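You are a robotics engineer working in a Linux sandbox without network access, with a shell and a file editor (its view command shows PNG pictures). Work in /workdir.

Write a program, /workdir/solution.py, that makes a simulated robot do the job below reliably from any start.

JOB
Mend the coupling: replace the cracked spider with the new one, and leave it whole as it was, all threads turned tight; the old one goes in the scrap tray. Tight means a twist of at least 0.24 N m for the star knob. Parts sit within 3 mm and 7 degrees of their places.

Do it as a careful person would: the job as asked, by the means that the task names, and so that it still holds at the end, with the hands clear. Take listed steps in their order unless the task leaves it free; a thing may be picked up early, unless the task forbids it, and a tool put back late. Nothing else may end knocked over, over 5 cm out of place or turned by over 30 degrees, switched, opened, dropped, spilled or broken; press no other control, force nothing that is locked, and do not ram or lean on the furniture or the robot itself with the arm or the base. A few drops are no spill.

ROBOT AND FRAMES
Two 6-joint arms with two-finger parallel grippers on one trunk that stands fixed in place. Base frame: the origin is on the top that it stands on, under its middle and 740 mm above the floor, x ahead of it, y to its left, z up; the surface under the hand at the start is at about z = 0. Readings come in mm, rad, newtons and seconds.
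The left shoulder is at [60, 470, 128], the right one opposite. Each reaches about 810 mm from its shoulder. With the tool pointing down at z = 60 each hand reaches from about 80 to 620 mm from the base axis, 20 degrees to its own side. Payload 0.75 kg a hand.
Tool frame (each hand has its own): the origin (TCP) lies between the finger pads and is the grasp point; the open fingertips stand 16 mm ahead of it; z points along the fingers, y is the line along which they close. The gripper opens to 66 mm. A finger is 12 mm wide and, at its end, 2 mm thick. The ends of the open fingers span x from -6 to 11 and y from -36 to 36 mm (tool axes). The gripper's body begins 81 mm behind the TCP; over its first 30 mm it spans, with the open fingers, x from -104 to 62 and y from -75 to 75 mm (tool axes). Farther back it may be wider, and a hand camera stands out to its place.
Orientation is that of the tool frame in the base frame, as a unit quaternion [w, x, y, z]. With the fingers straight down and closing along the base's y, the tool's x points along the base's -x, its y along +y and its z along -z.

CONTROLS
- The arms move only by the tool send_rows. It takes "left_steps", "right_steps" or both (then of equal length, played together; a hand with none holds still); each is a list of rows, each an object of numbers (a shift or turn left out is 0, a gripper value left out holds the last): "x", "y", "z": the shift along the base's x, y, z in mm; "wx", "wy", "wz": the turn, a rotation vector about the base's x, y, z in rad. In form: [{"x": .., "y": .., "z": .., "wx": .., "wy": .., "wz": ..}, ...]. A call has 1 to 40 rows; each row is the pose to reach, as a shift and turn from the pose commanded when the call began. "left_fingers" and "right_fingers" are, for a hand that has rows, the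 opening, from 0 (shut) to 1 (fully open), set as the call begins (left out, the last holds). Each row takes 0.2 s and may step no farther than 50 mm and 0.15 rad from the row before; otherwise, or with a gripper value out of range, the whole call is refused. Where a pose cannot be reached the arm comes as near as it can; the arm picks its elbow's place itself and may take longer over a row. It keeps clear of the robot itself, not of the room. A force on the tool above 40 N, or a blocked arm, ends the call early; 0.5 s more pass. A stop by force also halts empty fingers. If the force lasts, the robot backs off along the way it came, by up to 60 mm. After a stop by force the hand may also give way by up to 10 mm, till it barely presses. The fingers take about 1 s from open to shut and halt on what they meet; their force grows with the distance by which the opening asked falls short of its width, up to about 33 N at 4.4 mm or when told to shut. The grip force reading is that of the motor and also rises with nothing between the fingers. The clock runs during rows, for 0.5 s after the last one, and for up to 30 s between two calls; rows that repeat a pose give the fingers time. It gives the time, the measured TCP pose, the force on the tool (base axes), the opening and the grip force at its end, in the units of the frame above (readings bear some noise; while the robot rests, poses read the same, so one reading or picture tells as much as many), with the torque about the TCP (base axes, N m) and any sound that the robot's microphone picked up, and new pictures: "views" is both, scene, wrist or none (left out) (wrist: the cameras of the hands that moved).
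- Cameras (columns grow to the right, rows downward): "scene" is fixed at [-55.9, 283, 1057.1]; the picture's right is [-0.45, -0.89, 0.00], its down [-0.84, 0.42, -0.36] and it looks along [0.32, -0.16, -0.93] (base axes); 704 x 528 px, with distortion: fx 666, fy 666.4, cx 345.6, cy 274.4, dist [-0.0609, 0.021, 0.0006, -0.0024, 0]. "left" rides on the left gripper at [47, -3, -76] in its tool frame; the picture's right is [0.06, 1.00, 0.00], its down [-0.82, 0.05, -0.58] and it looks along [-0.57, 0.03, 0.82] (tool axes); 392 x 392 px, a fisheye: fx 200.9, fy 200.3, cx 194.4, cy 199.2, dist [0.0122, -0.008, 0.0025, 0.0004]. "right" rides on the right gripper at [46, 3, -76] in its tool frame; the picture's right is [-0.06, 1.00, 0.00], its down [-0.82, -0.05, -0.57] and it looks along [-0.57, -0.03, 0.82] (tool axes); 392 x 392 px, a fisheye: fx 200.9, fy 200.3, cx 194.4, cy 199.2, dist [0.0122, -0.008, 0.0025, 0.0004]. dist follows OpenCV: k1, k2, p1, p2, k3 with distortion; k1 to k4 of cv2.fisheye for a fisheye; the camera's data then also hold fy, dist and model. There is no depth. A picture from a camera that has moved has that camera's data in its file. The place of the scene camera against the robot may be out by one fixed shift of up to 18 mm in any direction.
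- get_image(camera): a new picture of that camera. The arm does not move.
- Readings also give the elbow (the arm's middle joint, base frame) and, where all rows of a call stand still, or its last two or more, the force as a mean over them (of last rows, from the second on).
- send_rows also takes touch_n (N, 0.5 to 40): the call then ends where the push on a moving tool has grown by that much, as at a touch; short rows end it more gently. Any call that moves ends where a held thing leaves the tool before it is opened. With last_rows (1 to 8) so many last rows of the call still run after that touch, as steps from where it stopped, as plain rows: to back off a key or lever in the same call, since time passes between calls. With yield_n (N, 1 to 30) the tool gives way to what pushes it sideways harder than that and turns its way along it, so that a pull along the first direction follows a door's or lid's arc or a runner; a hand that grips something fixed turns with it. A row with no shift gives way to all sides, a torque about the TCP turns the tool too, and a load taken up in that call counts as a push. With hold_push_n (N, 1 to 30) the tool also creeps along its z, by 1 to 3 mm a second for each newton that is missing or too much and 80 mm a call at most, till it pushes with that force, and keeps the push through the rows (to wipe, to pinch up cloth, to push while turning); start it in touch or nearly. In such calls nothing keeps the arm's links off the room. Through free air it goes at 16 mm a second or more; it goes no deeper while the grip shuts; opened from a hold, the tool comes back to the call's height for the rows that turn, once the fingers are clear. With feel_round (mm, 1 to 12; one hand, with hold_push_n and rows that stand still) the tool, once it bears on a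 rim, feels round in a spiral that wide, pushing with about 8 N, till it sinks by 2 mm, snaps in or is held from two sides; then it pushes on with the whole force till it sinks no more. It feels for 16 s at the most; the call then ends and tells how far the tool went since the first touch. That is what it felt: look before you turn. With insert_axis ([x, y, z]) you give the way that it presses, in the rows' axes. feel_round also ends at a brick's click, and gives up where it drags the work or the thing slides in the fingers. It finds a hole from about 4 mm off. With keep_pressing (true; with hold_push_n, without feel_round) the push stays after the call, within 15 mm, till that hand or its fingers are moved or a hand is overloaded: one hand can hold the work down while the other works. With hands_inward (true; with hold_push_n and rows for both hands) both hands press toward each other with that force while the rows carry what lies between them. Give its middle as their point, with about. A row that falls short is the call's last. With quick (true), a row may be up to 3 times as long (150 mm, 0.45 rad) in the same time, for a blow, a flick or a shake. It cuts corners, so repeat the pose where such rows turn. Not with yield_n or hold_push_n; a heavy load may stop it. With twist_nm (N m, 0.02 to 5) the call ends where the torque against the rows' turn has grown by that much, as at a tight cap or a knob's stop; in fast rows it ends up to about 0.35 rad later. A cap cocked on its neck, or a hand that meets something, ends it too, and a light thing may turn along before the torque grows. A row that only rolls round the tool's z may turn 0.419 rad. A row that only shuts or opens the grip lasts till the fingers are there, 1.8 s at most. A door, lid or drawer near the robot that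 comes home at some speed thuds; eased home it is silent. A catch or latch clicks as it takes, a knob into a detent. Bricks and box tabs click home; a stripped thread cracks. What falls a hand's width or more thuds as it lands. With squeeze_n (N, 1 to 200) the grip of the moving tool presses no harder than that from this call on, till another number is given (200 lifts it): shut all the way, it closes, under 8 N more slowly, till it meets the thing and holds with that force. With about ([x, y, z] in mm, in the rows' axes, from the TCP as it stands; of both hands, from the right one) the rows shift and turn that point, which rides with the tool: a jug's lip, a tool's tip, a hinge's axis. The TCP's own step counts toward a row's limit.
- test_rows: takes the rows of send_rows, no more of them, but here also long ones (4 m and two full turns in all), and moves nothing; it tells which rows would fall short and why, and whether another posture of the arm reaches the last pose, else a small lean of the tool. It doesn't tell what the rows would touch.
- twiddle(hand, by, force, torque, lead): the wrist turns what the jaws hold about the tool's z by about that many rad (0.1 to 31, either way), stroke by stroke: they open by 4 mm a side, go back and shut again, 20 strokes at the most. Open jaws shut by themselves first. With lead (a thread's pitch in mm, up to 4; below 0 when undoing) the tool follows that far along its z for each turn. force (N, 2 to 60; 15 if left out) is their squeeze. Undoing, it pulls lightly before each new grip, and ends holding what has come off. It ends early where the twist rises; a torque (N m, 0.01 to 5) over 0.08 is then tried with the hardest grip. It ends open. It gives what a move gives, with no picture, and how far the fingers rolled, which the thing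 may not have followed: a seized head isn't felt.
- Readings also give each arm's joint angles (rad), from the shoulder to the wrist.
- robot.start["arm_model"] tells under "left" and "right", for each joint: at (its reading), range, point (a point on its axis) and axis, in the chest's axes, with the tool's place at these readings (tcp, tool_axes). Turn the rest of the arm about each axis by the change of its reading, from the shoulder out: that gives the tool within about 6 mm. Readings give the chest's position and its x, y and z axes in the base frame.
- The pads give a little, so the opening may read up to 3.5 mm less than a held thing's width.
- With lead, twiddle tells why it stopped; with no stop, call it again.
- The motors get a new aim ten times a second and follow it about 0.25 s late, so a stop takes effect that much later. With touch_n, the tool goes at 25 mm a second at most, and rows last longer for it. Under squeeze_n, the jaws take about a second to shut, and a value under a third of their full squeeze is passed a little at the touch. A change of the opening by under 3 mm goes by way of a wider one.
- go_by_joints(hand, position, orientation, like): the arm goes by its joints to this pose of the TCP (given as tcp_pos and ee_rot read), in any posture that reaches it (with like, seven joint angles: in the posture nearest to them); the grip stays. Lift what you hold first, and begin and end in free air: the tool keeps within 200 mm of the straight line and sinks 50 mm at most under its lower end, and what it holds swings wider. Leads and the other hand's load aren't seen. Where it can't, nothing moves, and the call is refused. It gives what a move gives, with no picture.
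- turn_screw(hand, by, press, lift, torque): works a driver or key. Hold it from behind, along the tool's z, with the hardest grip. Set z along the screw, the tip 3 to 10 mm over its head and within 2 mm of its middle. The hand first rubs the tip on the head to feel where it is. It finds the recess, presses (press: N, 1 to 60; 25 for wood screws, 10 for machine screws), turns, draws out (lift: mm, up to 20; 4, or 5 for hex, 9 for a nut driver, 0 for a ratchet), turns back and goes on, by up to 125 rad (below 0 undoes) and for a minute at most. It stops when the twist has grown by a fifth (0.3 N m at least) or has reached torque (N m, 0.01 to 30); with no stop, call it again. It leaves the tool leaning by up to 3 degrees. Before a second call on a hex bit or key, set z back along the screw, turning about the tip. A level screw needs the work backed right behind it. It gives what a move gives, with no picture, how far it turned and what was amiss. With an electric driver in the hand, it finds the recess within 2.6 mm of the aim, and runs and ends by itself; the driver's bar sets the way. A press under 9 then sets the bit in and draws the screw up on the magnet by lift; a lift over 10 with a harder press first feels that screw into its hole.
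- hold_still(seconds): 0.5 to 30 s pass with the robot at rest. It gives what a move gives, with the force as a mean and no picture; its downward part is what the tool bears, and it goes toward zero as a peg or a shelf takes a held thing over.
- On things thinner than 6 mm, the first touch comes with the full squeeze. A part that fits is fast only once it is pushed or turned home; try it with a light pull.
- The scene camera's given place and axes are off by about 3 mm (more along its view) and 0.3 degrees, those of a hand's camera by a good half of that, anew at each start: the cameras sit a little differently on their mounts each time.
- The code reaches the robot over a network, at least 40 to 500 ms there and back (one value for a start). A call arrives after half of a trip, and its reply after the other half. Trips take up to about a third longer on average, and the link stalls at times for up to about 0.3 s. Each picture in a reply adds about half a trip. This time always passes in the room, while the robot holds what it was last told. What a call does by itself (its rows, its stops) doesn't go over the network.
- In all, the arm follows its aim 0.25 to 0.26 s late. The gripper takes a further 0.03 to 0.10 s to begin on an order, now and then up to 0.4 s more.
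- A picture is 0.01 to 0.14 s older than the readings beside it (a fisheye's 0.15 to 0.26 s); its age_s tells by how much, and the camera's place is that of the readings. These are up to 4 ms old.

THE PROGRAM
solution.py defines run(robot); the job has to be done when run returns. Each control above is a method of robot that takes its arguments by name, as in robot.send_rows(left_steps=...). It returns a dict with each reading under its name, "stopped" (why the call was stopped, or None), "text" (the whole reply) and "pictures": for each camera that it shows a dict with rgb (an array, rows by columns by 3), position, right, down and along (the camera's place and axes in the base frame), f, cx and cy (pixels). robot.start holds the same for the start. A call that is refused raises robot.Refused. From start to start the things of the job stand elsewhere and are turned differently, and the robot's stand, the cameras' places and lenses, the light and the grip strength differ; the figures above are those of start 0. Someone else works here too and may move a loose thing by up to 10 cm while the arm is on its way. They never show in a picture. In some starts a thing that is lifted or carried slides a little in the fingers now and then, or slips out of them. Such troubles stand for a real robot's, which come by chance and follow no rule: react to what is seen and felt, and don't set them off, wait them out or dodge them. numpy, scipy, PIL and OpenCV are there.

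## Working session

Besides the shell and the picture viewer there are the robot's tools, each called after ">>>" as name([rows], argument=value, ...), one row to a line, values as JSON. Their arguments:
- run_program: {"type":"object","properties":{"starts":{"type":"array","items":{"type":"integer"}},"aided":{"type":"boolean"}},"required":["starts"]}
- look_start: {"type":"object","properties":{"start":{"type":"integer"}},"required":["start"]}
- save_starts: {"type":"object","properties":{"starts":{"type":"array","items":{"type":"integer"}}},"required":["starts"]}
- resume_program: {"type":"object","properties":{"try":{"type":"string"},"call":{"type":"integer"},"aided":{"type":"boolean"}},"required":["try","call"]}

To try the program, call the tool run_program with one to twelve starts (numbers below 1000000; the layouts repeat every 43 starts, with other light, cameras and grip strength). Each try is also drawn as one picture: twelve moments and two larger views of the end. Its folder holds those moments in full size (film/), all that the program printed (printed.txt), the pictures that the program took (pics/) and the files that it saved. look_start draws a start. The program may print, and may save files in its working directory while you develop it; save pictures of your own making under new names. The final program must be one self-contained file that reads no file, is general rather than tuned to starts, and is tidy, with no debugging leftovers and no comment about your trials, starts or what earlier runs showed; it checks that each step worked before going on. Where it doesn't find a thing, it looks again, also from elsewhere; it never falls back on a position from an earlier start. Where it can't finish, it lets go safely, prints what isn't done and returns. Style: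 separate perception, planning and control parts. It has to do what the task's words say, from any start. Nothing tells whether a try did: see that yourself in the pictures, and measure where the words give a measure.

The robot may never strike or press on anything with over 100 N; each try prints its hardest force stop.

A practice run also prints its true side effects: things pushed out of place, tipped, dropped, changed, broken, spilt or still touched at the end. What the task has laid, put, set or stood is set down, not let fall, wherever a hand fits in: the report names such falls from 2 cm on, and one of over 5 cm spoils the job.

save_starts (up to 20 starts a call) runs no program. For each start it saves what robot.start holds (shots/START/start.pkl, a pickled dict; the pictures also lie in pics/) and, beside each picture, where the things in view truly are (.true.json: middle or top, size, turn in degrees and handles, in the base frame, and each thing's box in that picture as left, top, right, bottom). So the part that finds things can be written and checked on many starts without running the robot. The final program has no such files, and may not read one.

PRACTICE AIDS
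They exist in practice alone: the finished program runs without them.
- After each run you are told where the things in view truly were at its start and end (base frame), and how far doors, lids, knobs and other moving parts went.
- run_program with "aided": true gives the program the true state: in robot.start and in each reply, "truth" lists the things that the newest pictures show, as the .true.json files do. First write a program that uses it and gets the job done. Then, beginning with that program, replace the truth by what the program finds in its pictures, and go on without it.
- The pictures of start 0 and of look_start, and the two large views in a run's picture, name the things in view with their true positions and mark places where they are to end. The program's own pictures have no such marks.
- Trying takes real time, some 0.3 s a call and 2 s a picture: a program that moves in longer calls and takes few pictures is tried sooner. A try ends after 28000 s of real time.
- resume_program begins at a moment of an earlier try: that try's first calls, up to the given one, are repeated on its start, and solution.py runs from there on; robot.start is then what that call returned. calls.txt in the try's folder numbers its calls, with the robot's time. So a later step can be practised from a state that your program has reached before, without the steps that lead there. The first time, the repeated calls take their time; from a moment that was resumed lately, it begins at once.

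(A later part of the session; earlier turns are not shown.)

View /workdir/v/p.png

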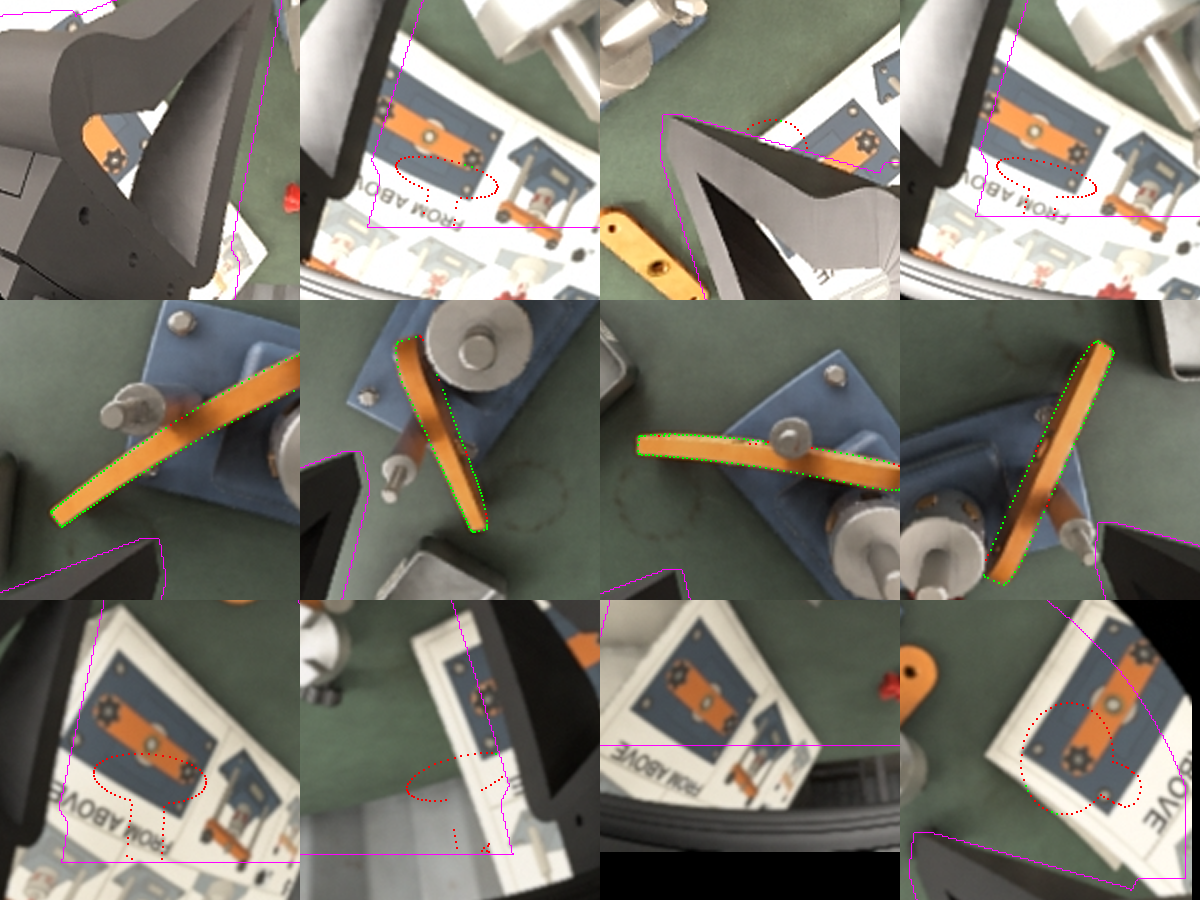

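```bash
cd /workdir; ls; ls bak; wc -l src/*.py
```

```text
__pycache__
ba.py
bak
build.py
crop.py
dev.py
dev0.py
devhook.py
e1.py
e2.py
e3.py
e4.py
e5.py
e6.py
e7.py
e8.py
ed.py
exp1.py
exp2.py
exp3.py
exp4.py
exp5.py
exp6.py
exp7.py
exp8.py
exp_common.py
fallen.pkl
kin0.py
mont.py
old_f_arm.py
pics
poses009.pkl
poses009b.pkl
replay.py
runs
shots
slides.py
solution.py
src
start0
summ.py
t1.py
t10.py
t11.py
t12.py
t13.py
t14.py
t15.py
t16.py
t17.py
t18.py
t19.py
t2.py
t20.py
t21.py
t22.py
t23.py
t24.py
t25.py
t26.py
t27.py
t28.py
t29.py
t3.py
t30.py
t31.py
t32.py
t33.py
t34.py
t35.py
t36.py
t37.py
t38.py
t4.py
t5.py
t6.py
t7.py
t8.py
t9.py
tr.sh
v
sol013.py
sol014.py
sol016.py
sol017.py
sol019.py
src_ctx3
src_ctx4
src_ctx5
src_ctx7a
   191 src/a_geometry.py
   104 src/b_parts.py
   225 src/c_edges.py
    62 src/d_hand.py
    91 src/e_find.py
   304 src/f_bench.py
   285 src/g_plan.py
   188 src/h_arm.py
   397 src/i_job.py
   232 src/j_steps.py
  2079 total
```

```bash
cd /workdir; cat src/f_bench.py
```

```text
# ======================================================================================
# Perception, part 4: what is known of the bench, and where the hands truly are.
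# ======================================================================================

SEATED, LOOSE, HELD, LOST = "seated", "loose", "held", "lost"
LEVEL, CEILING = 10.0, 300.0


class Part(Body):
    def __init__(self, name, kind, at=(0, 0)):
        super().__init__(kind.solids)
        self.name, self.kind, self.at, self.state = name, kind, at, LOST
        self.standing, self.kinds, self.reached_at = kind, [kind, *FALLEN.get(kind, ())], []

    @property
    def position(self):
        return self.pose[:3, 3]

    @property
    def middle(self):
        return apply(self.pose, self.solids[0].centre)

    def lay(self, kind, T):
        self.kind, self.solids, self.pose, self.state = kind, kind.solids, T, LOOSE

    def seen_at(self, T):
        """Take up a measured pose, as the one of its like turns that is nearest to the last."""
        extra = yaw_of(inverse(self.pose) @ T)
        self.pose = T @ upright((0, 0, 0), wrap(extra, self.kind.symmetry) - extra)


class Calibration:
    """Learns, from sights of the fixture, how far one arm's tool truly is from where it is read."""

    SPREAD = np.r_[[1.3 * DEG] * 6, [0.5 * DEG] * 12, 6, 6, 2, 1, 1, 1]
    LOCAL = np.array([0.6, 0.6, 0.8, 0.12 * DEG, 0.12 * DEG, 0.12 * DEG])
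    NOISE = np.array([0.1, 0.1, 0.2, 0.05 * DEG, 0.05 * DEG, 0.05 * DEG])
    NEAR = np.array([0.2, 0.25, 0.3, 0.3, 0.4, 0.7, 12.0])   # in each joint's angle, and in sights gone by

    def __init__(self, kinematics):
        self.kinematics, self.sights = kinematics, 0
        self.places, self.features = np.zeros((0, 7)), np.zeros((0, len(self.SPREAD)))
        self.errors, self.noises, self.gain = np.zeros(0), [], np.zeros((0, 0))

    def _features(self, joints):
        T, J = self.kinematics.forward(joints)
        shifts = np.vstack([np.c_[np.eye(3), T[:3, :3]], np.zeros((3, 6))])
        return np.c_[J, J * np.sin(joints), J * np.cos(joints), shifts] * self.SPREAD

    def _link(self, places, features):
        apart = (places[:, None] - self.places) / self.NEAR
        nearness = np.exp(-0.5 * np.sum(apart[..., :6] ** 2, -1) - np.abs(apart[..., 6]))
        return features @ self.features.T + np.kron(nearness, np.diag(self.LOCAL ** 2))

    def add(self, joints, error, information):
        self.sights += 1
        noise = 4 * np.linalg.inv(information + np.diag(1 / np.square([30, 30, 30, 0.3, 0.3, 0.3])))
        self.noises = self.noises[-49:] + [noise + np.diag(self.NOISE ** 2)]
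        self.places = np.vstack([self.places[-49:], np.r_[joints, self.sights]])
        self.features = np.vstack([self.features[-49 * 6:], self._features(joints)])
        self.errors = np.r_[self.errors[-49 * 6:], error]
        self.gain = np.linalg.inv(self._link(self.places, self.features) + linalg.block_diag(*self.noises))

    def predict(self, joints):
        """The tool's expected error, as a nudge, and the covariance of that."""
        features = self._features(joints)
        link = self._link(np.r_[joints, self.sights][None], features)
        weights = link @ self.gain
        return weights @ self.errors, features @ features.T + np.diag(self.LOCAL ** 2) - weights @ link.T

    def frame_effect(self, pivot):
        """What the errors gain where the fixture is thought to be shifted along x or y, or turned about the pivot."""
        tools = [self.kinematics.forward(place[:6])[0][:3, 3] for place in self.places]
        return np.vstack([np.zeros((0, 3))] + [np.c_[np.eye(6)[:, :2], np.r_[np.cross(UP, tool - pivot), UP]] for tool in tools])


def best_frame(fixture_pose, calibrations):
    """The fixture's pose that leaves the arms the likeliest errors. The calibrations are changed to suit."""
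    effects = [calibration.frame_effect(fixture_pose[:3, 3]) for calibration in calibrations]
    information = np.diag([1e-3, 1e-3, 100]) + sum(H.T @ own.gain @ H for H, own in zip(effects, calibrations))
    x, y, yaw = change = -np.linalg.solve(information, sum(H.T @ own.gain @ own.errors for H, own in zip(effects, calibrations)))
    for H, own in zip(effects, calibrations):
        own.errors = own.errors + H @ change
    return nudged(fixture_pose, np.array([x, y, 0, 0, 0, yaw]))


class Ground:
    """For each cell of the bench, a height above which pictures have shown it to be empty."""

    def __init__(self):
        self.grid = bench_grid(CELL)
        self.height = np.full(self.grid.shape[:2], CEILING)
        self.plain = np.zeros(self.height.shape, bool)   # where nothing stood but the things of the job

    def carve(self, view):
        mat = cv2.erode(colour_mask(view, MAT).astype(np.uint8), np.ones((3, 3), np.uint8)).astype(bool) & view.open
        for z in (0.0, 20.0, 40.0, 70.0, 110.0, 160.0):
            cells = np.nonzero(self.height > z)
            points = np.c_[self.grid[cells], np.full(len(cells[0]), z)]
            empty = view.picks(mat, view.project(points)) & (unit(points - view.eye)[:, 2] < -0.45)
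            self.height[cells] = np.where(empty, z, self.height[cells])
        self.plain |= self.height == 0

    def block(self, points, height=50.0):
        for point in points:
            near = norm(self.grid - point[:2]) < 15
            self.height[near] = np.maximum(self.height[near], height)


def assembly():
    """The solids of the whole coupling as it stands mended."""
    places = [(BRIDGE, (0, 0)), (HUB, (0, 0))] + [(KNOB, at) for at in POSTS]
    return FIXTURE + [solid.moved(upright([*at, kind.seat_height])) for kind, at in places for solid in kind.solids]


def sight_fixture(views):
    """The fixture's pose, from all the views that show its bridge, or None."""
    found = []
    for view in views:
        for _, place in likely_places(view, BRIDGE, BRIDGE.seat_height, count=2):
            fit = fit_body([view], Body(assembly(), levelled(place, 0)), [25, 25, 12, 0.04, 0.04, 0.15],
                           reaches=(10, 8, 6, 4, 3, 2, 2), search=12)
            TRACE('fixture', fit.count, fit.support, fit.pose[:3, 3], yaw_of(fit.pose) / DEG)
            if fit.count > 100 and fit.support > 0.5:
                found.append(fit.pose)
    if not found:
        return None
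    yaw = np.angle(sum(np.exp(2j * yaw_of(T)) for T in found)) / 2
    return upright([*np.median([T[:2, 3] for T in found], 0), 0], yaw % np.pi - np.pi)


class Bench:
    """The fixture, the parts and the free ground. The fixture's pose, once sighted, defines the frame."""

    def __init__(self):
        self.fixture, self.ground, self.whole = Body(FIXTURE), Ground(), True
        self.knobs = [Part(f"{side} star knob", KNOB, at) for side, at in zip(("left", "right"), POSTS)]
        self.bridge, self.hub = Part("bridge", BRIDGE), Part("upper hub", HUB)
        self.old_spider, self.new_spider = Part("cracked spider", OLD_SPIDER), Part("new spider", NEW_SPIDER)
        self.tray = Part("scrap tray", TRAY)
        self.parts = [*self.knobs, self.bridge, self.hub, self.old_spider, self.new_spider, self.tray]

    def set_frame(self, fixture_pose):
        self.fixture.pose = fixture_pose
        for part in (*self.knobs, self.bridge, self.hub, self.old_spider):
            part.pose, part.state = self.seat(part), SEATED

    def seat(self, part):
        return self.fixture.pose @ pose([*part.at, part.kind.seat_height])

    def bodies(self, but=()):
        known = [self.fixture] + [part for part in self.parts if part.state != LOST]
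        return [body for body in known if body not in but]

    def register(self, view, pivot, covariance):
        """Fit the fixture in a view whose pose is uncertain. Returns the move that puts the view right, and
        the fit, or None where too little of the fixture shows."""
        solids = assembly() if self.whole else FIXTURE
        others = [part for part in self.parts if part.state != LOST and not (self.whole and part.state == SEATED)]
        unsure = np.sqrt(np.trace(covariance[:3, :3]) + 200 ** 2 * np.trace(covariance[3:, 3:]))
        options = dict(search=min(3 * unsure, 24), reaches=(8, 6, 4, 3, 2, 2)) if unsure > 3.5 else dict(reaches=(4, 3, 2, 2))
        fit = fit_body([view], Body(solids, self.fixture.pose), 4 * covariance, others, pivot=pivot, **options)
        TRACE('register', fit.count, fit.support, unsure, difference(self.fixture.pose @ inverse(fit.pose) @ pose(pivot), pose(pivot)) / [1, 1, 1, DEG, DEG, DEG])
        if fit.count < 60 or fit.support < 0.45:
            return None
        return self.fixture.pose @ inverse(fit.pose), fit

    def match(self, view, part, guess, spread, search=0, support=0.5):
        if part.kind is HUB:   # it looks the same however it is turned
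            guess, spread = guess @ upright((0, 0, 0), yaw_of(part.pose) - yaw_of(guess)), [*spread[:5], 1e-4]
        reaches = (6, 4, 3, 2, 2) if search else (4, 3, 2, 2)
        fit = fit_body([view], Body(part.solids, guess), spread, self.bodies([part]), reaches, search)
        TRACE('match', part.name, fit.count, fit.support, fit.pose[:3, 3], yaw_of(fit.pose) / DEG, tilt_of(fit.pose) / DEG)
        return fit if fit.count >= 20 and fit.support >= support else None

    def candidates(self, view, part):
        """Fits of a loose part, each with its merit, wherever the view shows its colour and shape."""
        taken = [other for other in self.parts if other is not part and other.state in (SEATED, LOOSE) and other.kind is part.kind]
        for score, place in likely_places(view, part.kind):
            if score > 0.45 and all(norm(place[:2, 3] - other.position[:2]) > 25 for other in taken):
                fit = self.match(view, part, place, [8, 8, 3, DEG, DEG, 15 * DEG], search=6)
                if fit:
                    yield score * fit.support * fit.count ** 0.3, fit

    def track(self, view, part):
        """Measure a part near where it was last seen or, if it is loose and fits poorly there, anywhere in the view."""
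        fit = self.match(view, part, part.pose, [6, 6, 2, DEG, DEG, 10 * DEG], search=8, support=0.38)
        if part.state == LOOSE and not part.kind.fallen and (fit is None or fit.support < 0.72):
            better = [(merit, rival) for merit, rival in self.candidates(view, part)
                      if fit is None or rival.support > fit.support + 0.1 and rival.count > fit.count]
            fit = max(better, key=itemgetter(0), default=(0, fit))[1]
        if fit:
            part.seen_at(fit.pose)
        return fit is not None

    def search(self, views, part):
        """Look for a part that stands anywhere on the bench."""
        found = [candidate for view in views for candidate in self.candidates(view, part)]
        if found:
            part.lay(part.kind, max(found, key=itemgetter(0))[1].pose)
        return bool(found)

    def search_seat(self, view, part):
        """Look for a part in, or just over, its seat."""
        for rise in np.array([0, 0.5, 1]) * part.kind.entry:
            fit = self.match(view, part, shifted(self.seat(part), UP * rise), [2, 2, 5, 0.1, 0.1, 0.2], search=6, support=0.6)
            if fit:
                part.pose, part.state = fit.pose, SEATED
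                return True
        return False

    def blobs(self, view, part):
        """Places at which something of the part's colour and size seems to have come to lie, the likeliest first."""
        rest = copy.copy(view)
        rest.open = view.open.copy()
        for body in self.bodies([part]):
            for solid in (solid for solid in body.solids if solid.z1 > 8):
                rest.hide(apply(body.pose, solid.corners()))
        return [place for score, place in likely_places(rest, part.standing, count=6) if score > 0.4 and self.ground.plain[cell_of(place[:3, 3])]]

    def votes(self, views, part, points, slack):
        """For each point, the views that show the part's colour within `slack` of it, where the mat or the fixture's
        plate should show, less three times those that show another colour."""
        votes = np.zeros(len(points))
        for view in views:
            pixels, reach = view.project(points), points - view.eye
            distance, behind = cast(view.eye, unit(reach), self.bodies([part]))
            off = view.picks(ndimage.distance_transform_edt(~colour_mask(view, part.kind.colour)), pixels) * norm(reach) / view.focal[0]
            votes += (view.sees(pixels) & (distance > norm(reach))) * np.where(off < slack, np.isin(behind, (MAT, BLUE)), -3)
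        return votes

    def lump(self, views, part, around):
        """The points of the largest piece of space near `around` in which two views or more show the part's colour."""
        if part.standing not in PROPPED:
            return np.zeros((0, 3))
        across = np.arange(-120, 121, 5.0)
        points = np.stack(np.meshgrid(around[0] + across, around[1] + across, np.arange(3, 170, 5.0), indexing="ij"), -1)
        votes = self.votes(views, part, points.reshape(-1, 3), 1.5).reshape(points.shape[:3])
        labels = ndimage.label((votes > 1) & self.ground.plain[cell_of(points)])[0]
        sizes = np.bincount(labels[labels > 0], minlength=2)
        return points[(labels == sizes.argmax()) & (sizes.max() > 120)]

    def strays(self, views, part, last):
        """Where the part's middle may be: in blobs that a second view bears out, or in a lump near its last place."""
        middles = np.array([place[:3, 3] + part.standing.solids[0].centre for view in views[-4:] for place in self.blobs(view, part)])
        found = list(middles[self.votes(views, part, middles, 7.0) > 1]) if len(middles) else []
        lump = self.lump(views, part, last) if 3 <= len(views) <= 5 else ()
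        return found + ([lump.mean(0)] if len(lump) else [])

    def fits_at_rest(self, views, part):
        """Fits of the part in each way in which it can lie on the mat, near the place where it is thought to be."""
        near = [[place[:3, 3] for place in self.blobs(view, part) if norm(place[:2, 3] - part.middle[:2]) < 30 + part.kind.radius] for view in views]
        if any(near):
            at = np.median([places[0] for places in near if places], 0)
            for kind in part.kinds:
                for yaw in yaw_of(part.pose) + np.arange(0, kind.symmetry - 0.01, (10 if part.standing is BRIDGE else 30) * DEG):
                    yield kind, fit_body(views, Body(kind.solids, upright(at, yaw) @ kind.rest), [9, 9, 3, DEG, DEG, 15 * DEG],
                                         self.bodies([part]), search=12, pivot=at)

    def fits_propped(self, views, part):
        """Fits of the part, at any height and slant, from the poses that fill its lump best."""
        lump, starts = self.lump(views, part, part.middle), []
        if len(lump) == 0:
            return
        nearest, middle = spatial.cKDTree(lump), lump.mean(0)
        for kind in PROPPED[part.standing]:
            centred = shifted(kind.rest, -apply(kind.rest, kind.solids[0].centre))
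            poses = np.array([upright(middle, yaw) @ centred for yaw in np.arange(0, kind.symmetry - 0.01, 12 * DEG)])
            misses = nearest.query(spread_out(poses, part_points(kind)))[0]
            starts += [(miss, kind, T) for miss, T in zip(np.square(misses).mean(1), poses)]
        for _, kind, T in sorted(starts, key=itemgetter(0))[:24]:
            roll = 1e-4 if part.standing is HUB else 20 * DEG   # the hub looks the same however it is turned about its axis
            spread = [8 * DEG, 8 * DEG, roll] if part.standing is HUB else [roll, 6 * DEG, 6 * DEG]
            covariance = linalg.block_diag(64 * np.eye(3), T[:3, :3] @ np.diag(np.square(spread)) @ T[:3, :3].T)
            yield kind, fit_body(views, Body(kind.solids, T), covariance, self.bodies([part]), (8, 6, 4, 3, 2, 2), 10, middle)

    def identify(self, views, part):
        """Tell how the part lies, from close views of its place. Returns whether they show it there."""
        def rated(fits, liking):
            """The best few, each fitted to one view at a time, since the views' poses differ a little."""
            for kind, fit in sorted(fits, key=lambda trial: -trial[1].merit)[:6]:
                body = Body(kind.solids, fit.pose)
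                merit = sum(fit_body([view], body, [1.5] * 3 + [DEG] * 3, self.bodies([part]), (3, 2, 2)).merit for view in views)
                yield merit * liking * (0.9 if kind.fallen else 1), kind, fit.pose

        trials = [*rated(self.fits_at_rest(views, part), 1.0), *rated(self.fits_propped(views, part), 0.8)]
        merit, kind, T = max(trials, key=itemgetter(0), default=(0, None, None))
        TRACE('identify', part.name, len(views), [round(max([t[0] for t in trials if t[1] is k], default=0)) for k in part.kinds], round(merit), round(max([t[0] for t in trials if t[1] not in part.kinds], default=0)))
        if merit <= 0:
            return False
        part.lay(kind, upright(T[:3, 3], jaws_turn(views, T[:3, 3])) if kind is HUB else T)
        TRACE('lies', part.name, part.middle, tilt_of(part.pose) / DEG, yaw_of(part.pose @ inverse(kind.rest)) / DEG, 'rest', tilt_of(kind.rest) / DEG)
        return True

    def unexpected(self, view, kind, T):
        """Points under a part of this kind, at the pose T, at which the view shows something other than the bare mat."""
        under = self.ground.grid[ndimage.binary_dilation(shadow(Body(kind.solids, T).corners()), iterations=2)]
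        points = np.c_[under, np.zeros(len(under))]
        pixels = view.project(points)
        bare = view.sees(pixels) & (cast(view.eye, unit(points - view.eye), self.bodies())[1] == MAT)
        odd = bare & ~view.picks(cv2.dilate(colour_mask(view, MAT).astype(np.uint8), np.ones((7, 7), np.uint8)) > 0, pixels)
        return points[odd] if odd.sum() > 8 else points[:0]
```

```bash
cd /workdir; cat src/i_job.py
```

```text
# ======================================================================================
# Control, part 2: looking, picking up, setting down and fitting.
# ======================================================================================

REST = (230.0, 440.0, 290.0)
ROCKING = (0, 1, 2, -1, -2, -3, -4, 3, 4, 0)   # turns, in units of a part's play, with which it is coaxed in where it catches
LOOKOUTS = [((200, 300, 280), 0), ((170, 170, 260), -40), ((230, 170, 250), -95), ((170, 190, 260), 80)]
MORE_LOOKOUTS = [((300, 220, 250), -60), ((290, 200, 250), -150), ((280, 300, 270), 50), ((220, 250, 250), -170)]


def mirrored(arm, position, yaw=0.0):
    """A pose given for the left arm, on this arm's side."""
    sign = np.sign(arm.kinematics.shoulder[1])
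    return tool_pose(np.multiply(position, (1, sign, 1)), sign * yaw * DEG)


def hand_view(arm, shot):
    view = View(shot.picture)
    tool = nudged(shot.reading, arm.calibration.predict(shot.joints)[0])
    view.pose = tool @ arm.mount
    hide_hand(view, tool, shot.width)
    return view


class Worker:
    def __init__(self, robot):
        self.robot, self.bench = robot, Bench()
        self.arms = [Arm(robot, side) for side in ("left", "right")]

    def other(self, arm):
        return self.arms[arm is self.arms[0]]

    def holder(self, part):
        return next((arm for arm in self.arms if arm.part is part), None)

    # ---- looking ----

    def tour(self, arm, lookouts):
        """Take a shot from each of these high places, and from them find the camera's true place on the hand."""
        shots = []
        arm.resync()
        for position, yaw in lookouts:
            arm.follow([mirrored(arm, position, yaw)])
            shots.append(arm.shot())
        arm.follow([mirrored(arm, REST)])
        arm.resting = True
        arm.mount = true_mount([(View(shot.picture), shot.width) for shot in shots], arm.stated_mount)
        TRACE('mount', (arm.mount - arm.stated_mount)[:3, 3])
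        return [(arm, shot) for shot in shots]

    def survey(self):
        """Look over the bench with all cameras, and find the fixture, the new spider and the tray."""
        bench, shots = self.bench, []
        for arm in self.arms:
            arm.follow([mirrored(arm, REST)], FULL_OPENING)
        for lookouts in (LOOKOUTS, MORE_LOOKOUTS):
            shots += self.tour(self.arms[0], lookouts) + self.tour(self.arms[1], lookouts)
            fixture = sight_fixture([hand_view(arm, shot) for arm, shot in shots])
            if fixture is not None:
                break
        else:
            raise Failure("the coupling was not found")
        bench.set_frame(fixture)
        for arm, shot in shots:
            self.learn(arm, shot)
        bench.set_frame(best_frame(fixture, [arm.calibration for arm in self.arms]))
        TRACE('F', bench.fixture.pose[:3, 3], yaw_of(bench.fixture.pose) / DEG)
        views = [hand_view(arm, shot) for arm, shot in shots] + self.overview()
        for view in views:
            bench.ground.carve(view)
        for part in (bench.new_spider, bench.tray):
            self.locate(part, views)
        for body in bench.bodies():
            bench.ground.plain |= ndimage.binary_dilation(shadow(body.corners()), iterations=3)
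        bench.whole = False

    def locate(self, part, views):
        """Find a part for the first time, in these views or in further ones."""
        further = ([view] for view in self.sweep(self.bench.fixture.pose[:3, 3]))
        if not any(self.bench.search(some, part) for some in itertools.chain([views], further)):
            raise Failure(f"the {part.name} was not found")

    def overview(self):
        """The scene camera's view, if the fixture shows well enough in it to put its pose right."""
        view = View(self.robot.get_image(camera="scene")["pictures"]["scene"])
        found = self.bench.register(view, self.bench.fixture.pose[:3, 3], np.diag(np.square([8, 8, 8, 0.003, 0.003, 0.015])))
        if found:
            view.pose = found[0] @ view.pose
        return [view] if found else []

    def learn(self, arm, shot):
        """Calibrate the arm on what this shot shows of the fixture."""
        error, covariance = arm.calibration.predict(shot.joints)
        tool = nudged(shot.reading, error)
        if arm.part:
            arm.part.pose = tool @ arm.grip
        found = self.bench.register(hand_view(arm, shot), tool[:3, 3], covariance)
        if found:
            arm.calibration.add(shot.joints, difference(found[0] @ tool, shot.reading), found[1].information)

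    def look(self, arm, fresh_grip=False):
        """Take a picture, and learn from it where the hand is and how it holds its part."""
        shot = arm.shot()
        self.feel_grip(arm)
        self.learn(arm, shot)
        view = hand_view(arm, shot)
        self.bench.ground.carve(view)
        if arm.part:
            self.check_grip(arm, view, fresh_grip)
        return view

    def feel_grip(self, arm):
        part = arm.part
        if part and abs(arm.width - part.kind.grip_width) > 7:
            part.pose, part.state, arm.part = arm.tool @ arm.grip, LOST, None
            raise Mishap(f"the {part.name} is no longer in the fingers")

    def check_grip(self, arm, view, fresh):
        part, tool = arm.part, arm.tool
        part.pose = tool @ arm.grip
        axes = linalg.block_diag(tool[:3, :3], tool[:3, :3])
        firm, loose = (fit_body([view], part, axes @ np.diag(np.square(spread)) @ axes.T, self.bench.bodies([part]), pivot=tool[:3, 3], **options)
                       for spread, options in (([0.15, 0.15, 0.15, 0.004, 0.004, 0.004], dict(reaches=(3, 2, 2))),
                                               ([2.5, 0.4, 2.5, 0.02, 0.08, 0.03], dict(search=9))))
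        fit = loose if loose.count > firm.count * (1.0 if fresh else 1.15) else firm
        part.pose, arm.grip = fit.pose, inverse(tool) @ fit.pose
        TRACE('grip', part.name, firm.count, loose.count, fit.support, arm.grip[:3, 3], arm.grip[:2, 2] / DEG, tool_yaw(inverse(arm.grip)) / DEG, arm.width)

    def look_from(self, arm, goal):
        self.travel(arm, goal, None if arm.part else FULL_OPENING)
        return self.look(arm)

    def sweep(self, position):
        """Views of the bench, from over this position at first and then from farther and farther off."""
        for arm in (arm for arm in self.arms if not arm.resting):
            if arm.tool[2, 3] < 110:
                arm.rise(110 - arm.tool[2, 3])
            yield self.look(arm)
        arm = self.nearest_arm(position)
        yield from (self.look_from(arm, tool) for tool in plan_looks(self.bench, arm.kinematics, position, ((20, 230), (100, 200))))
        for lookouts, arm in itertools.product((LOOKOUTS, MORE_LOOKOUTS), (arm, self.other(arm))):
            yield from (self.look_from(arm, mirrored(arm, *lookout)) for lookout in lookouts)
            self.rest(arm)
            yield from self.overview()

    def inspect(self, part, views=()):
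        """Look closely at the place where a part is thought to be, and learn how it lies there, if it does."""
        arm = self.nearest_arm(part.middle)
        looks = plan_looks(self.bench, arm.kinematics, part.middle, slant_offsets(part.standing), self.bench.bodies([part]))
        try:
            close = [self.look_from(arm, tool) for tool in looks]
            views = close if len(close) > 1 else [*close, *views]
            if views and not self.bench.identify(views, part):
                part.state = LOST
        except Mishap:
            part.state = LOST
            raise
        return part.state == LOOSE

    def find(self, part):
        """Find a part that is not where it was, from as many sides as it takes."""
        TRACE('HUNT', part.name)
        last, views, tried = part.middle, [], []
        at_seat = part.kind is not TRAY and norm(last[:2] - self.bench.seat(part)[:2, 3]) < 30

        def visits(place):
            return sum(norm(place - before) < 35 for before in tried)

        for view in self.sweep(last):
            views.append(view)
            if at_seat and self.bench.search_seat(view, part):
                return
            place = min(self.bench.strays(views, part, last), key=lambda at: (visits(at), norm(at[:2] - last[:2])), default=None)
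            if place is not None and visits(place) < 2:
                tried.append(place)
                part.lay(part.standing, upright(place - part.standing.solids[0].centre))
                if self.inspect(part, views[-3:]):
                    return
        raise Failure(f"the {part.name} was not found")

    def hunt(self, part):
        """Find a lost part and, if it has fallen, look after the things that it may have struck."""
        last = part.middle
        self.find(part)
        if last[2] > 45 and part.state == LOOSE:
            for thing in self.bench.parts:
                gap = norm(thing.middle[:2] - [last[:2], part.middle[:2]]).min() - thing.kind.radius - part.kind.radius
                if thing is not part and thing.state == LOOSE and thing is not self.bench.old_spider and gap < 50 and not self.inspect(thing):
                    self.find(thing)

    def sight(self, arm, part):
        """Measure a part from where the hand is now. Returns how far it is from where it was thought to be."""
        before, view = part.pose, self.look(arm)
        if not self.bench.track(view, part) and part.state == LOOSE:
            part.state = LOST
            raise Mishap(f"the {part.name} is not where it was")
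        move = difference(part.pose, before)
        return norm(move[:3]) + part.kind.radius * abs(move[5])

    # ---- moving ----

    def travel(self, arm, goal, opening=None):
        if not self.other(arm).resting:
            self.rest(self.other(arm))
        self.route(arm, goal, opening)

    def route(self, arm, goal, opening=None):
        points = hand_points(max(arm.width, opening or 0))
        if arm.part:
            points = np.vstack([points, apply(arm.grip, part_points(arm.part.kind))])
        arm.follow(plan_route(arm.kinematics, Obstacles(self.bench), arm.tool, goal, points), opening)
        if arm.unsure:
            arm.resync()

    def rest(self, arm):
        self.route(arm, mirrored(arm, REST))
        arm.resting = True

    def draw_back(self):
        """After a mishap: take stock of the grip, and raise the working hand out of whatever it is in."""
        for arm in (arm for arm in self.arms if not arm.resting):
            arm.play([arm.command] * 4)
            arm.unsure = True
            with contextlib.suppress(Mishap):
                self.feel_grip(arm)
            if arm.part is None:
                arm.set_fingers(np.clip(arm.width + 16, 46, FULL_OPENING))
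            points = np.vstack([hand_points(arm.width)] + ([apply(arm.grip, part_points(arm.part.kind))] if arm.part else []))
            height = Obstacles(self.bench).rise_needed(arm.tool, points, 10.0)
            if height > 0:
                arm.rise(min(height + 5, HOVER))

    def nearest_arm(self, position):
        return max(self.arms, key=lambda arm: arm.kinematics.spare_reach(tool_pose(position, 0)))

    # ---- handling ----

    def reach_for(self, arm, part, hold):
        """Bring the open fingers round a part, to the pose `hold` in its frame, following it by eye."""
        kind = part.kind

        def grip(rise=0.0):
            return shifted(squared(part) @ hold, UP * rise)

        def watch(limit):
            if self.sight(arm, part) > limit:
                part.state = LOST if part.state == LOOSE else part.state
                raise Mishap(f"the {part.name} has been moved")

        self.travel(arm, grip(HOVER), open_for(kind))
        watch(15)
        clear = kind.depth - kind.grip_height + 22
        arm.settle(grip(clear), 0.9)
        watch(8)
        free, arm.aim = arm.burden(), grip(clear)
        if arm.sink(grip()[2, 3], free, 5.5, 7.0):
            raise Mishap(f"the fingers came down on something at the {part.name}")
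        for _ in range(3):
            watch(8)
            miss = difference(grip(), arm.tool)
            TRACE('at grip', miss[:3], miss[3:] / DEG)
            if norm(miss[:2]) < 1.0 and abs(miss[2]) < 2.0:
                break
            arm.settle(grip(), 0.7)

    def clasp(self, arm, part):
        grip = inverse(arm.tool) @ part.pose
        arm.play([arm.command] * 5, 0)
        TRACE('clasp', part.name, arm.width, arm.force)
        if abs(arm.width - part.kind.grip_width) > 4:
            part.state = LOST
            raise Mishap(f"the fingers did not close rightly on the {part.name}")
        grip[1, 3] -= apply(grip, part.solids[0].centre)[1]
        arm.grip = grip

    def lift(self, arm, part, height):
        arm.part, part.state = part, HELD
        arm.rise(height, 3.0)
        TRACE('lifted', part.name, difference(arm.tool, arm.aim)[:3], arm.force)
        self.look(arm, fresh_grip=True)

    def pick_up(self, arm, part, hold):
        height = part.kind.entry + 10 if part.state == SEATED else 20
        self.reach_for(arm, part, hold)
        self.clasp(arm, part)
        self.lift(arm, part, height)

    def let_go(self, arm, part, state):
        """Open the fingers, draw them off the part, and look at it."""
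        arm.ease()
        part.pose, part.state, arm.part = arm.tool @ arm.grip, state, None
        arm.play([arm.command] * 3, min(part.kind.grip_width + 15, FULL_OPENING))
        arm.rise(HOVER)

    def lower(self, arm, place):
        """Stand the held part at the place below it, and see that it stands there."""
        part = arm.part
        arm.settle(shifted(place @ inverse(arm.grip), UP * 7), 2.5, 2)
        if not arm.sink(arm.aim[2, 3] - 18, arm.burden(), 3.0) or (arm.tool @ arm.grip)[2, 3] > place[2, 3] + 9:
            raise Mishap(f"the {part.name} did not come to rest where it should")
        self.let_go(arm, part, LOST if part.kind.fallen else LOOSE)
        if part.state == LOOSE:
            part.pose = levelled(part.pose, place[2, 3])
            self.sight(arm, part)

    def park(self, arm, taker=None, square=()):
        """Set the held part down on the bench, as upright as the grip allows, where it can be picked up again:
        by the hand `taker` in one of the `square` grips, if those are given."""
        part = arm.part
        taker = arm if taker is None or part.kind.fallen else taker
        for kind, rest in rests_for(part, inverse(arm.grip), part.kind):
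            wanted = raising_grips(part, kind) if kind.fallen else square
            place = plan_spot(self.bench, part, arm.grip, kind, rest, arm.kinematics, taker.kinematics, self.other(arm).kinematics, wanted)
            if place is not None:
                break
        else:
            raise Failure(f"there is no free place for the {part.name}")
        self.travel(arm, shifted(place @ inverse(arm.grip), UP * HOVER))
        odd = self.bench.unexpected(self.look(arm), kind, place)
        if len(odd):
            self.bench.ground.block(odd)
            raise Mishap(f"the place for the {part.name} is not free")
        self.lower(arm, place)

    def fetch(self, arm, part, yaws):
        """Get a loose part into this hand, squarely and at one of these yaws. If it has fallen over, or lies too far
        off or too near to something for that, either hand first moves it to lie better."""
        square = [grip_on(part.standing, yaw) for yaw in yaws]
        for rounds in range(1, 11):
            if part.state == LOST:
                self.hunt(part)
            if part.state != HELD:
                onward = [(hand, raising_grips(part, part.kind), 0.0) for hand in self.arms] if part.kind.fallen else [(arm, square, 0.0)]
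                moves = [(hand, all_grips(part.kind, LEANS), rounds * (4.5 if part.kind.fallen else 2.5)) for hand in self.arms]
                plans = [(*plan_grip(self.bench, hand.kinematics, part, holds), hand, extra) for hand, holds, extra in onward + moves]
                TRACE('fetch', part.name, [round(float(m[0]), 2) for m in plans])
                cost, hold, hand, _ = min(plans, key=lambda plan: plan[0] + plan[3])
                if not np.isfinite(cost):
                    raise Failure(f"neither hand can get at the {part.name}")
                TRACE('hold', hand.side, tool_yaw(squared(part) @ hold) / DEG, 180 - tilt_of(squared(part) @ hold) / DEG, (squared(part) @ hold)[2, 0])
                part.reached_at.append(squared(part) @ hold)
                self.pick_up(hand, part, hold)
            if arm.part is part and not part.kind.fallen and any(norm(turn_vector((arm.grip @ hold)[:3, :3])) < 10 * DEG for hold in square):
                return
            self.park(self.holder(part), arm, square)
        raise Failure(f"the {part.name} could not be brought within reach")

    def put_in(self, arm, seat, yaw):
        """Offer the held part to its seat, twice if need be. If it will not go in, set it down, to be looked at and gripped anew."""
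        part = arm.part
        for _ in range(2):
            if self.offer(arm, seat, yaw):
                return
            self.draw_back()
        self.park(arm)
        part.state = LOST
        raise Mishap(f"the {part.name} did not go home")

    def offer(self, arm, seat, yaw):
        """Line the held part up over its seat, the tool turned near to `yaw`, and lower it.
        Returns whether it went in."""
        part, kind = arm.part, arm.part.kind

        def goal(rise):
            extra = wrap(tool_yaw(seat @ inverse(arm.grip)) - yaw)
            return shifted(seat @ upright((0, 0, 0), wrap(extra, kind.symmetry) - extra) @ inverse(arm.grip), UP * rise)

        self.travel(arm, goal(kind.entry + 22))
        self.look(arm)
        for _ in range(3):
            arm.settle(goal(kind.entry + 4), 0.45, 6)
            self.look(arm)
            miss = difference(goal(kind.entry + 4), arm.tool)
            TRACE('over seat', miss[:3], miss[3:] / DEG)
            if norm(miss[:2]) < 0.6 and norm(miss[3:]) < 0.8 * DEG:
                break
        free, arm.aim = arm.burden(), goal(kind.entry + 4)
        return self.work_in(arm, goal(-10)[2, 3], free, seat[2, 3] + kind.thread)

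    def work_in(self, arm, lowest, free, home):
        """Lower the held part till its foot is at the height `home`. Where it catches, rock it, then feel round."""
        def gap():
            TRACE('offered', arm.part.name, (arm.tool @ arm.grip)[2, 3] - home, rocked / DEG, arm.twist - twist)
            return (arm.tool @ arm.grip)[2, 3] - home

        twist, rocked, play = arm.twist, 0.0, arm.part.kind.play
        for angle in np.multiply(ROCKING, play) if play else [0.0]:
            if angle != rocked and np.sign(rocked - angle) * (arm.twist - twist) < 0.4:
                arm.roll(angle - rocked, 0.03)
                rocked = angle
            arm.sink(lowest, free)
            if gap() < 2.5:
                return True
        arm.feel_round()
        return gap() < 4.0
```

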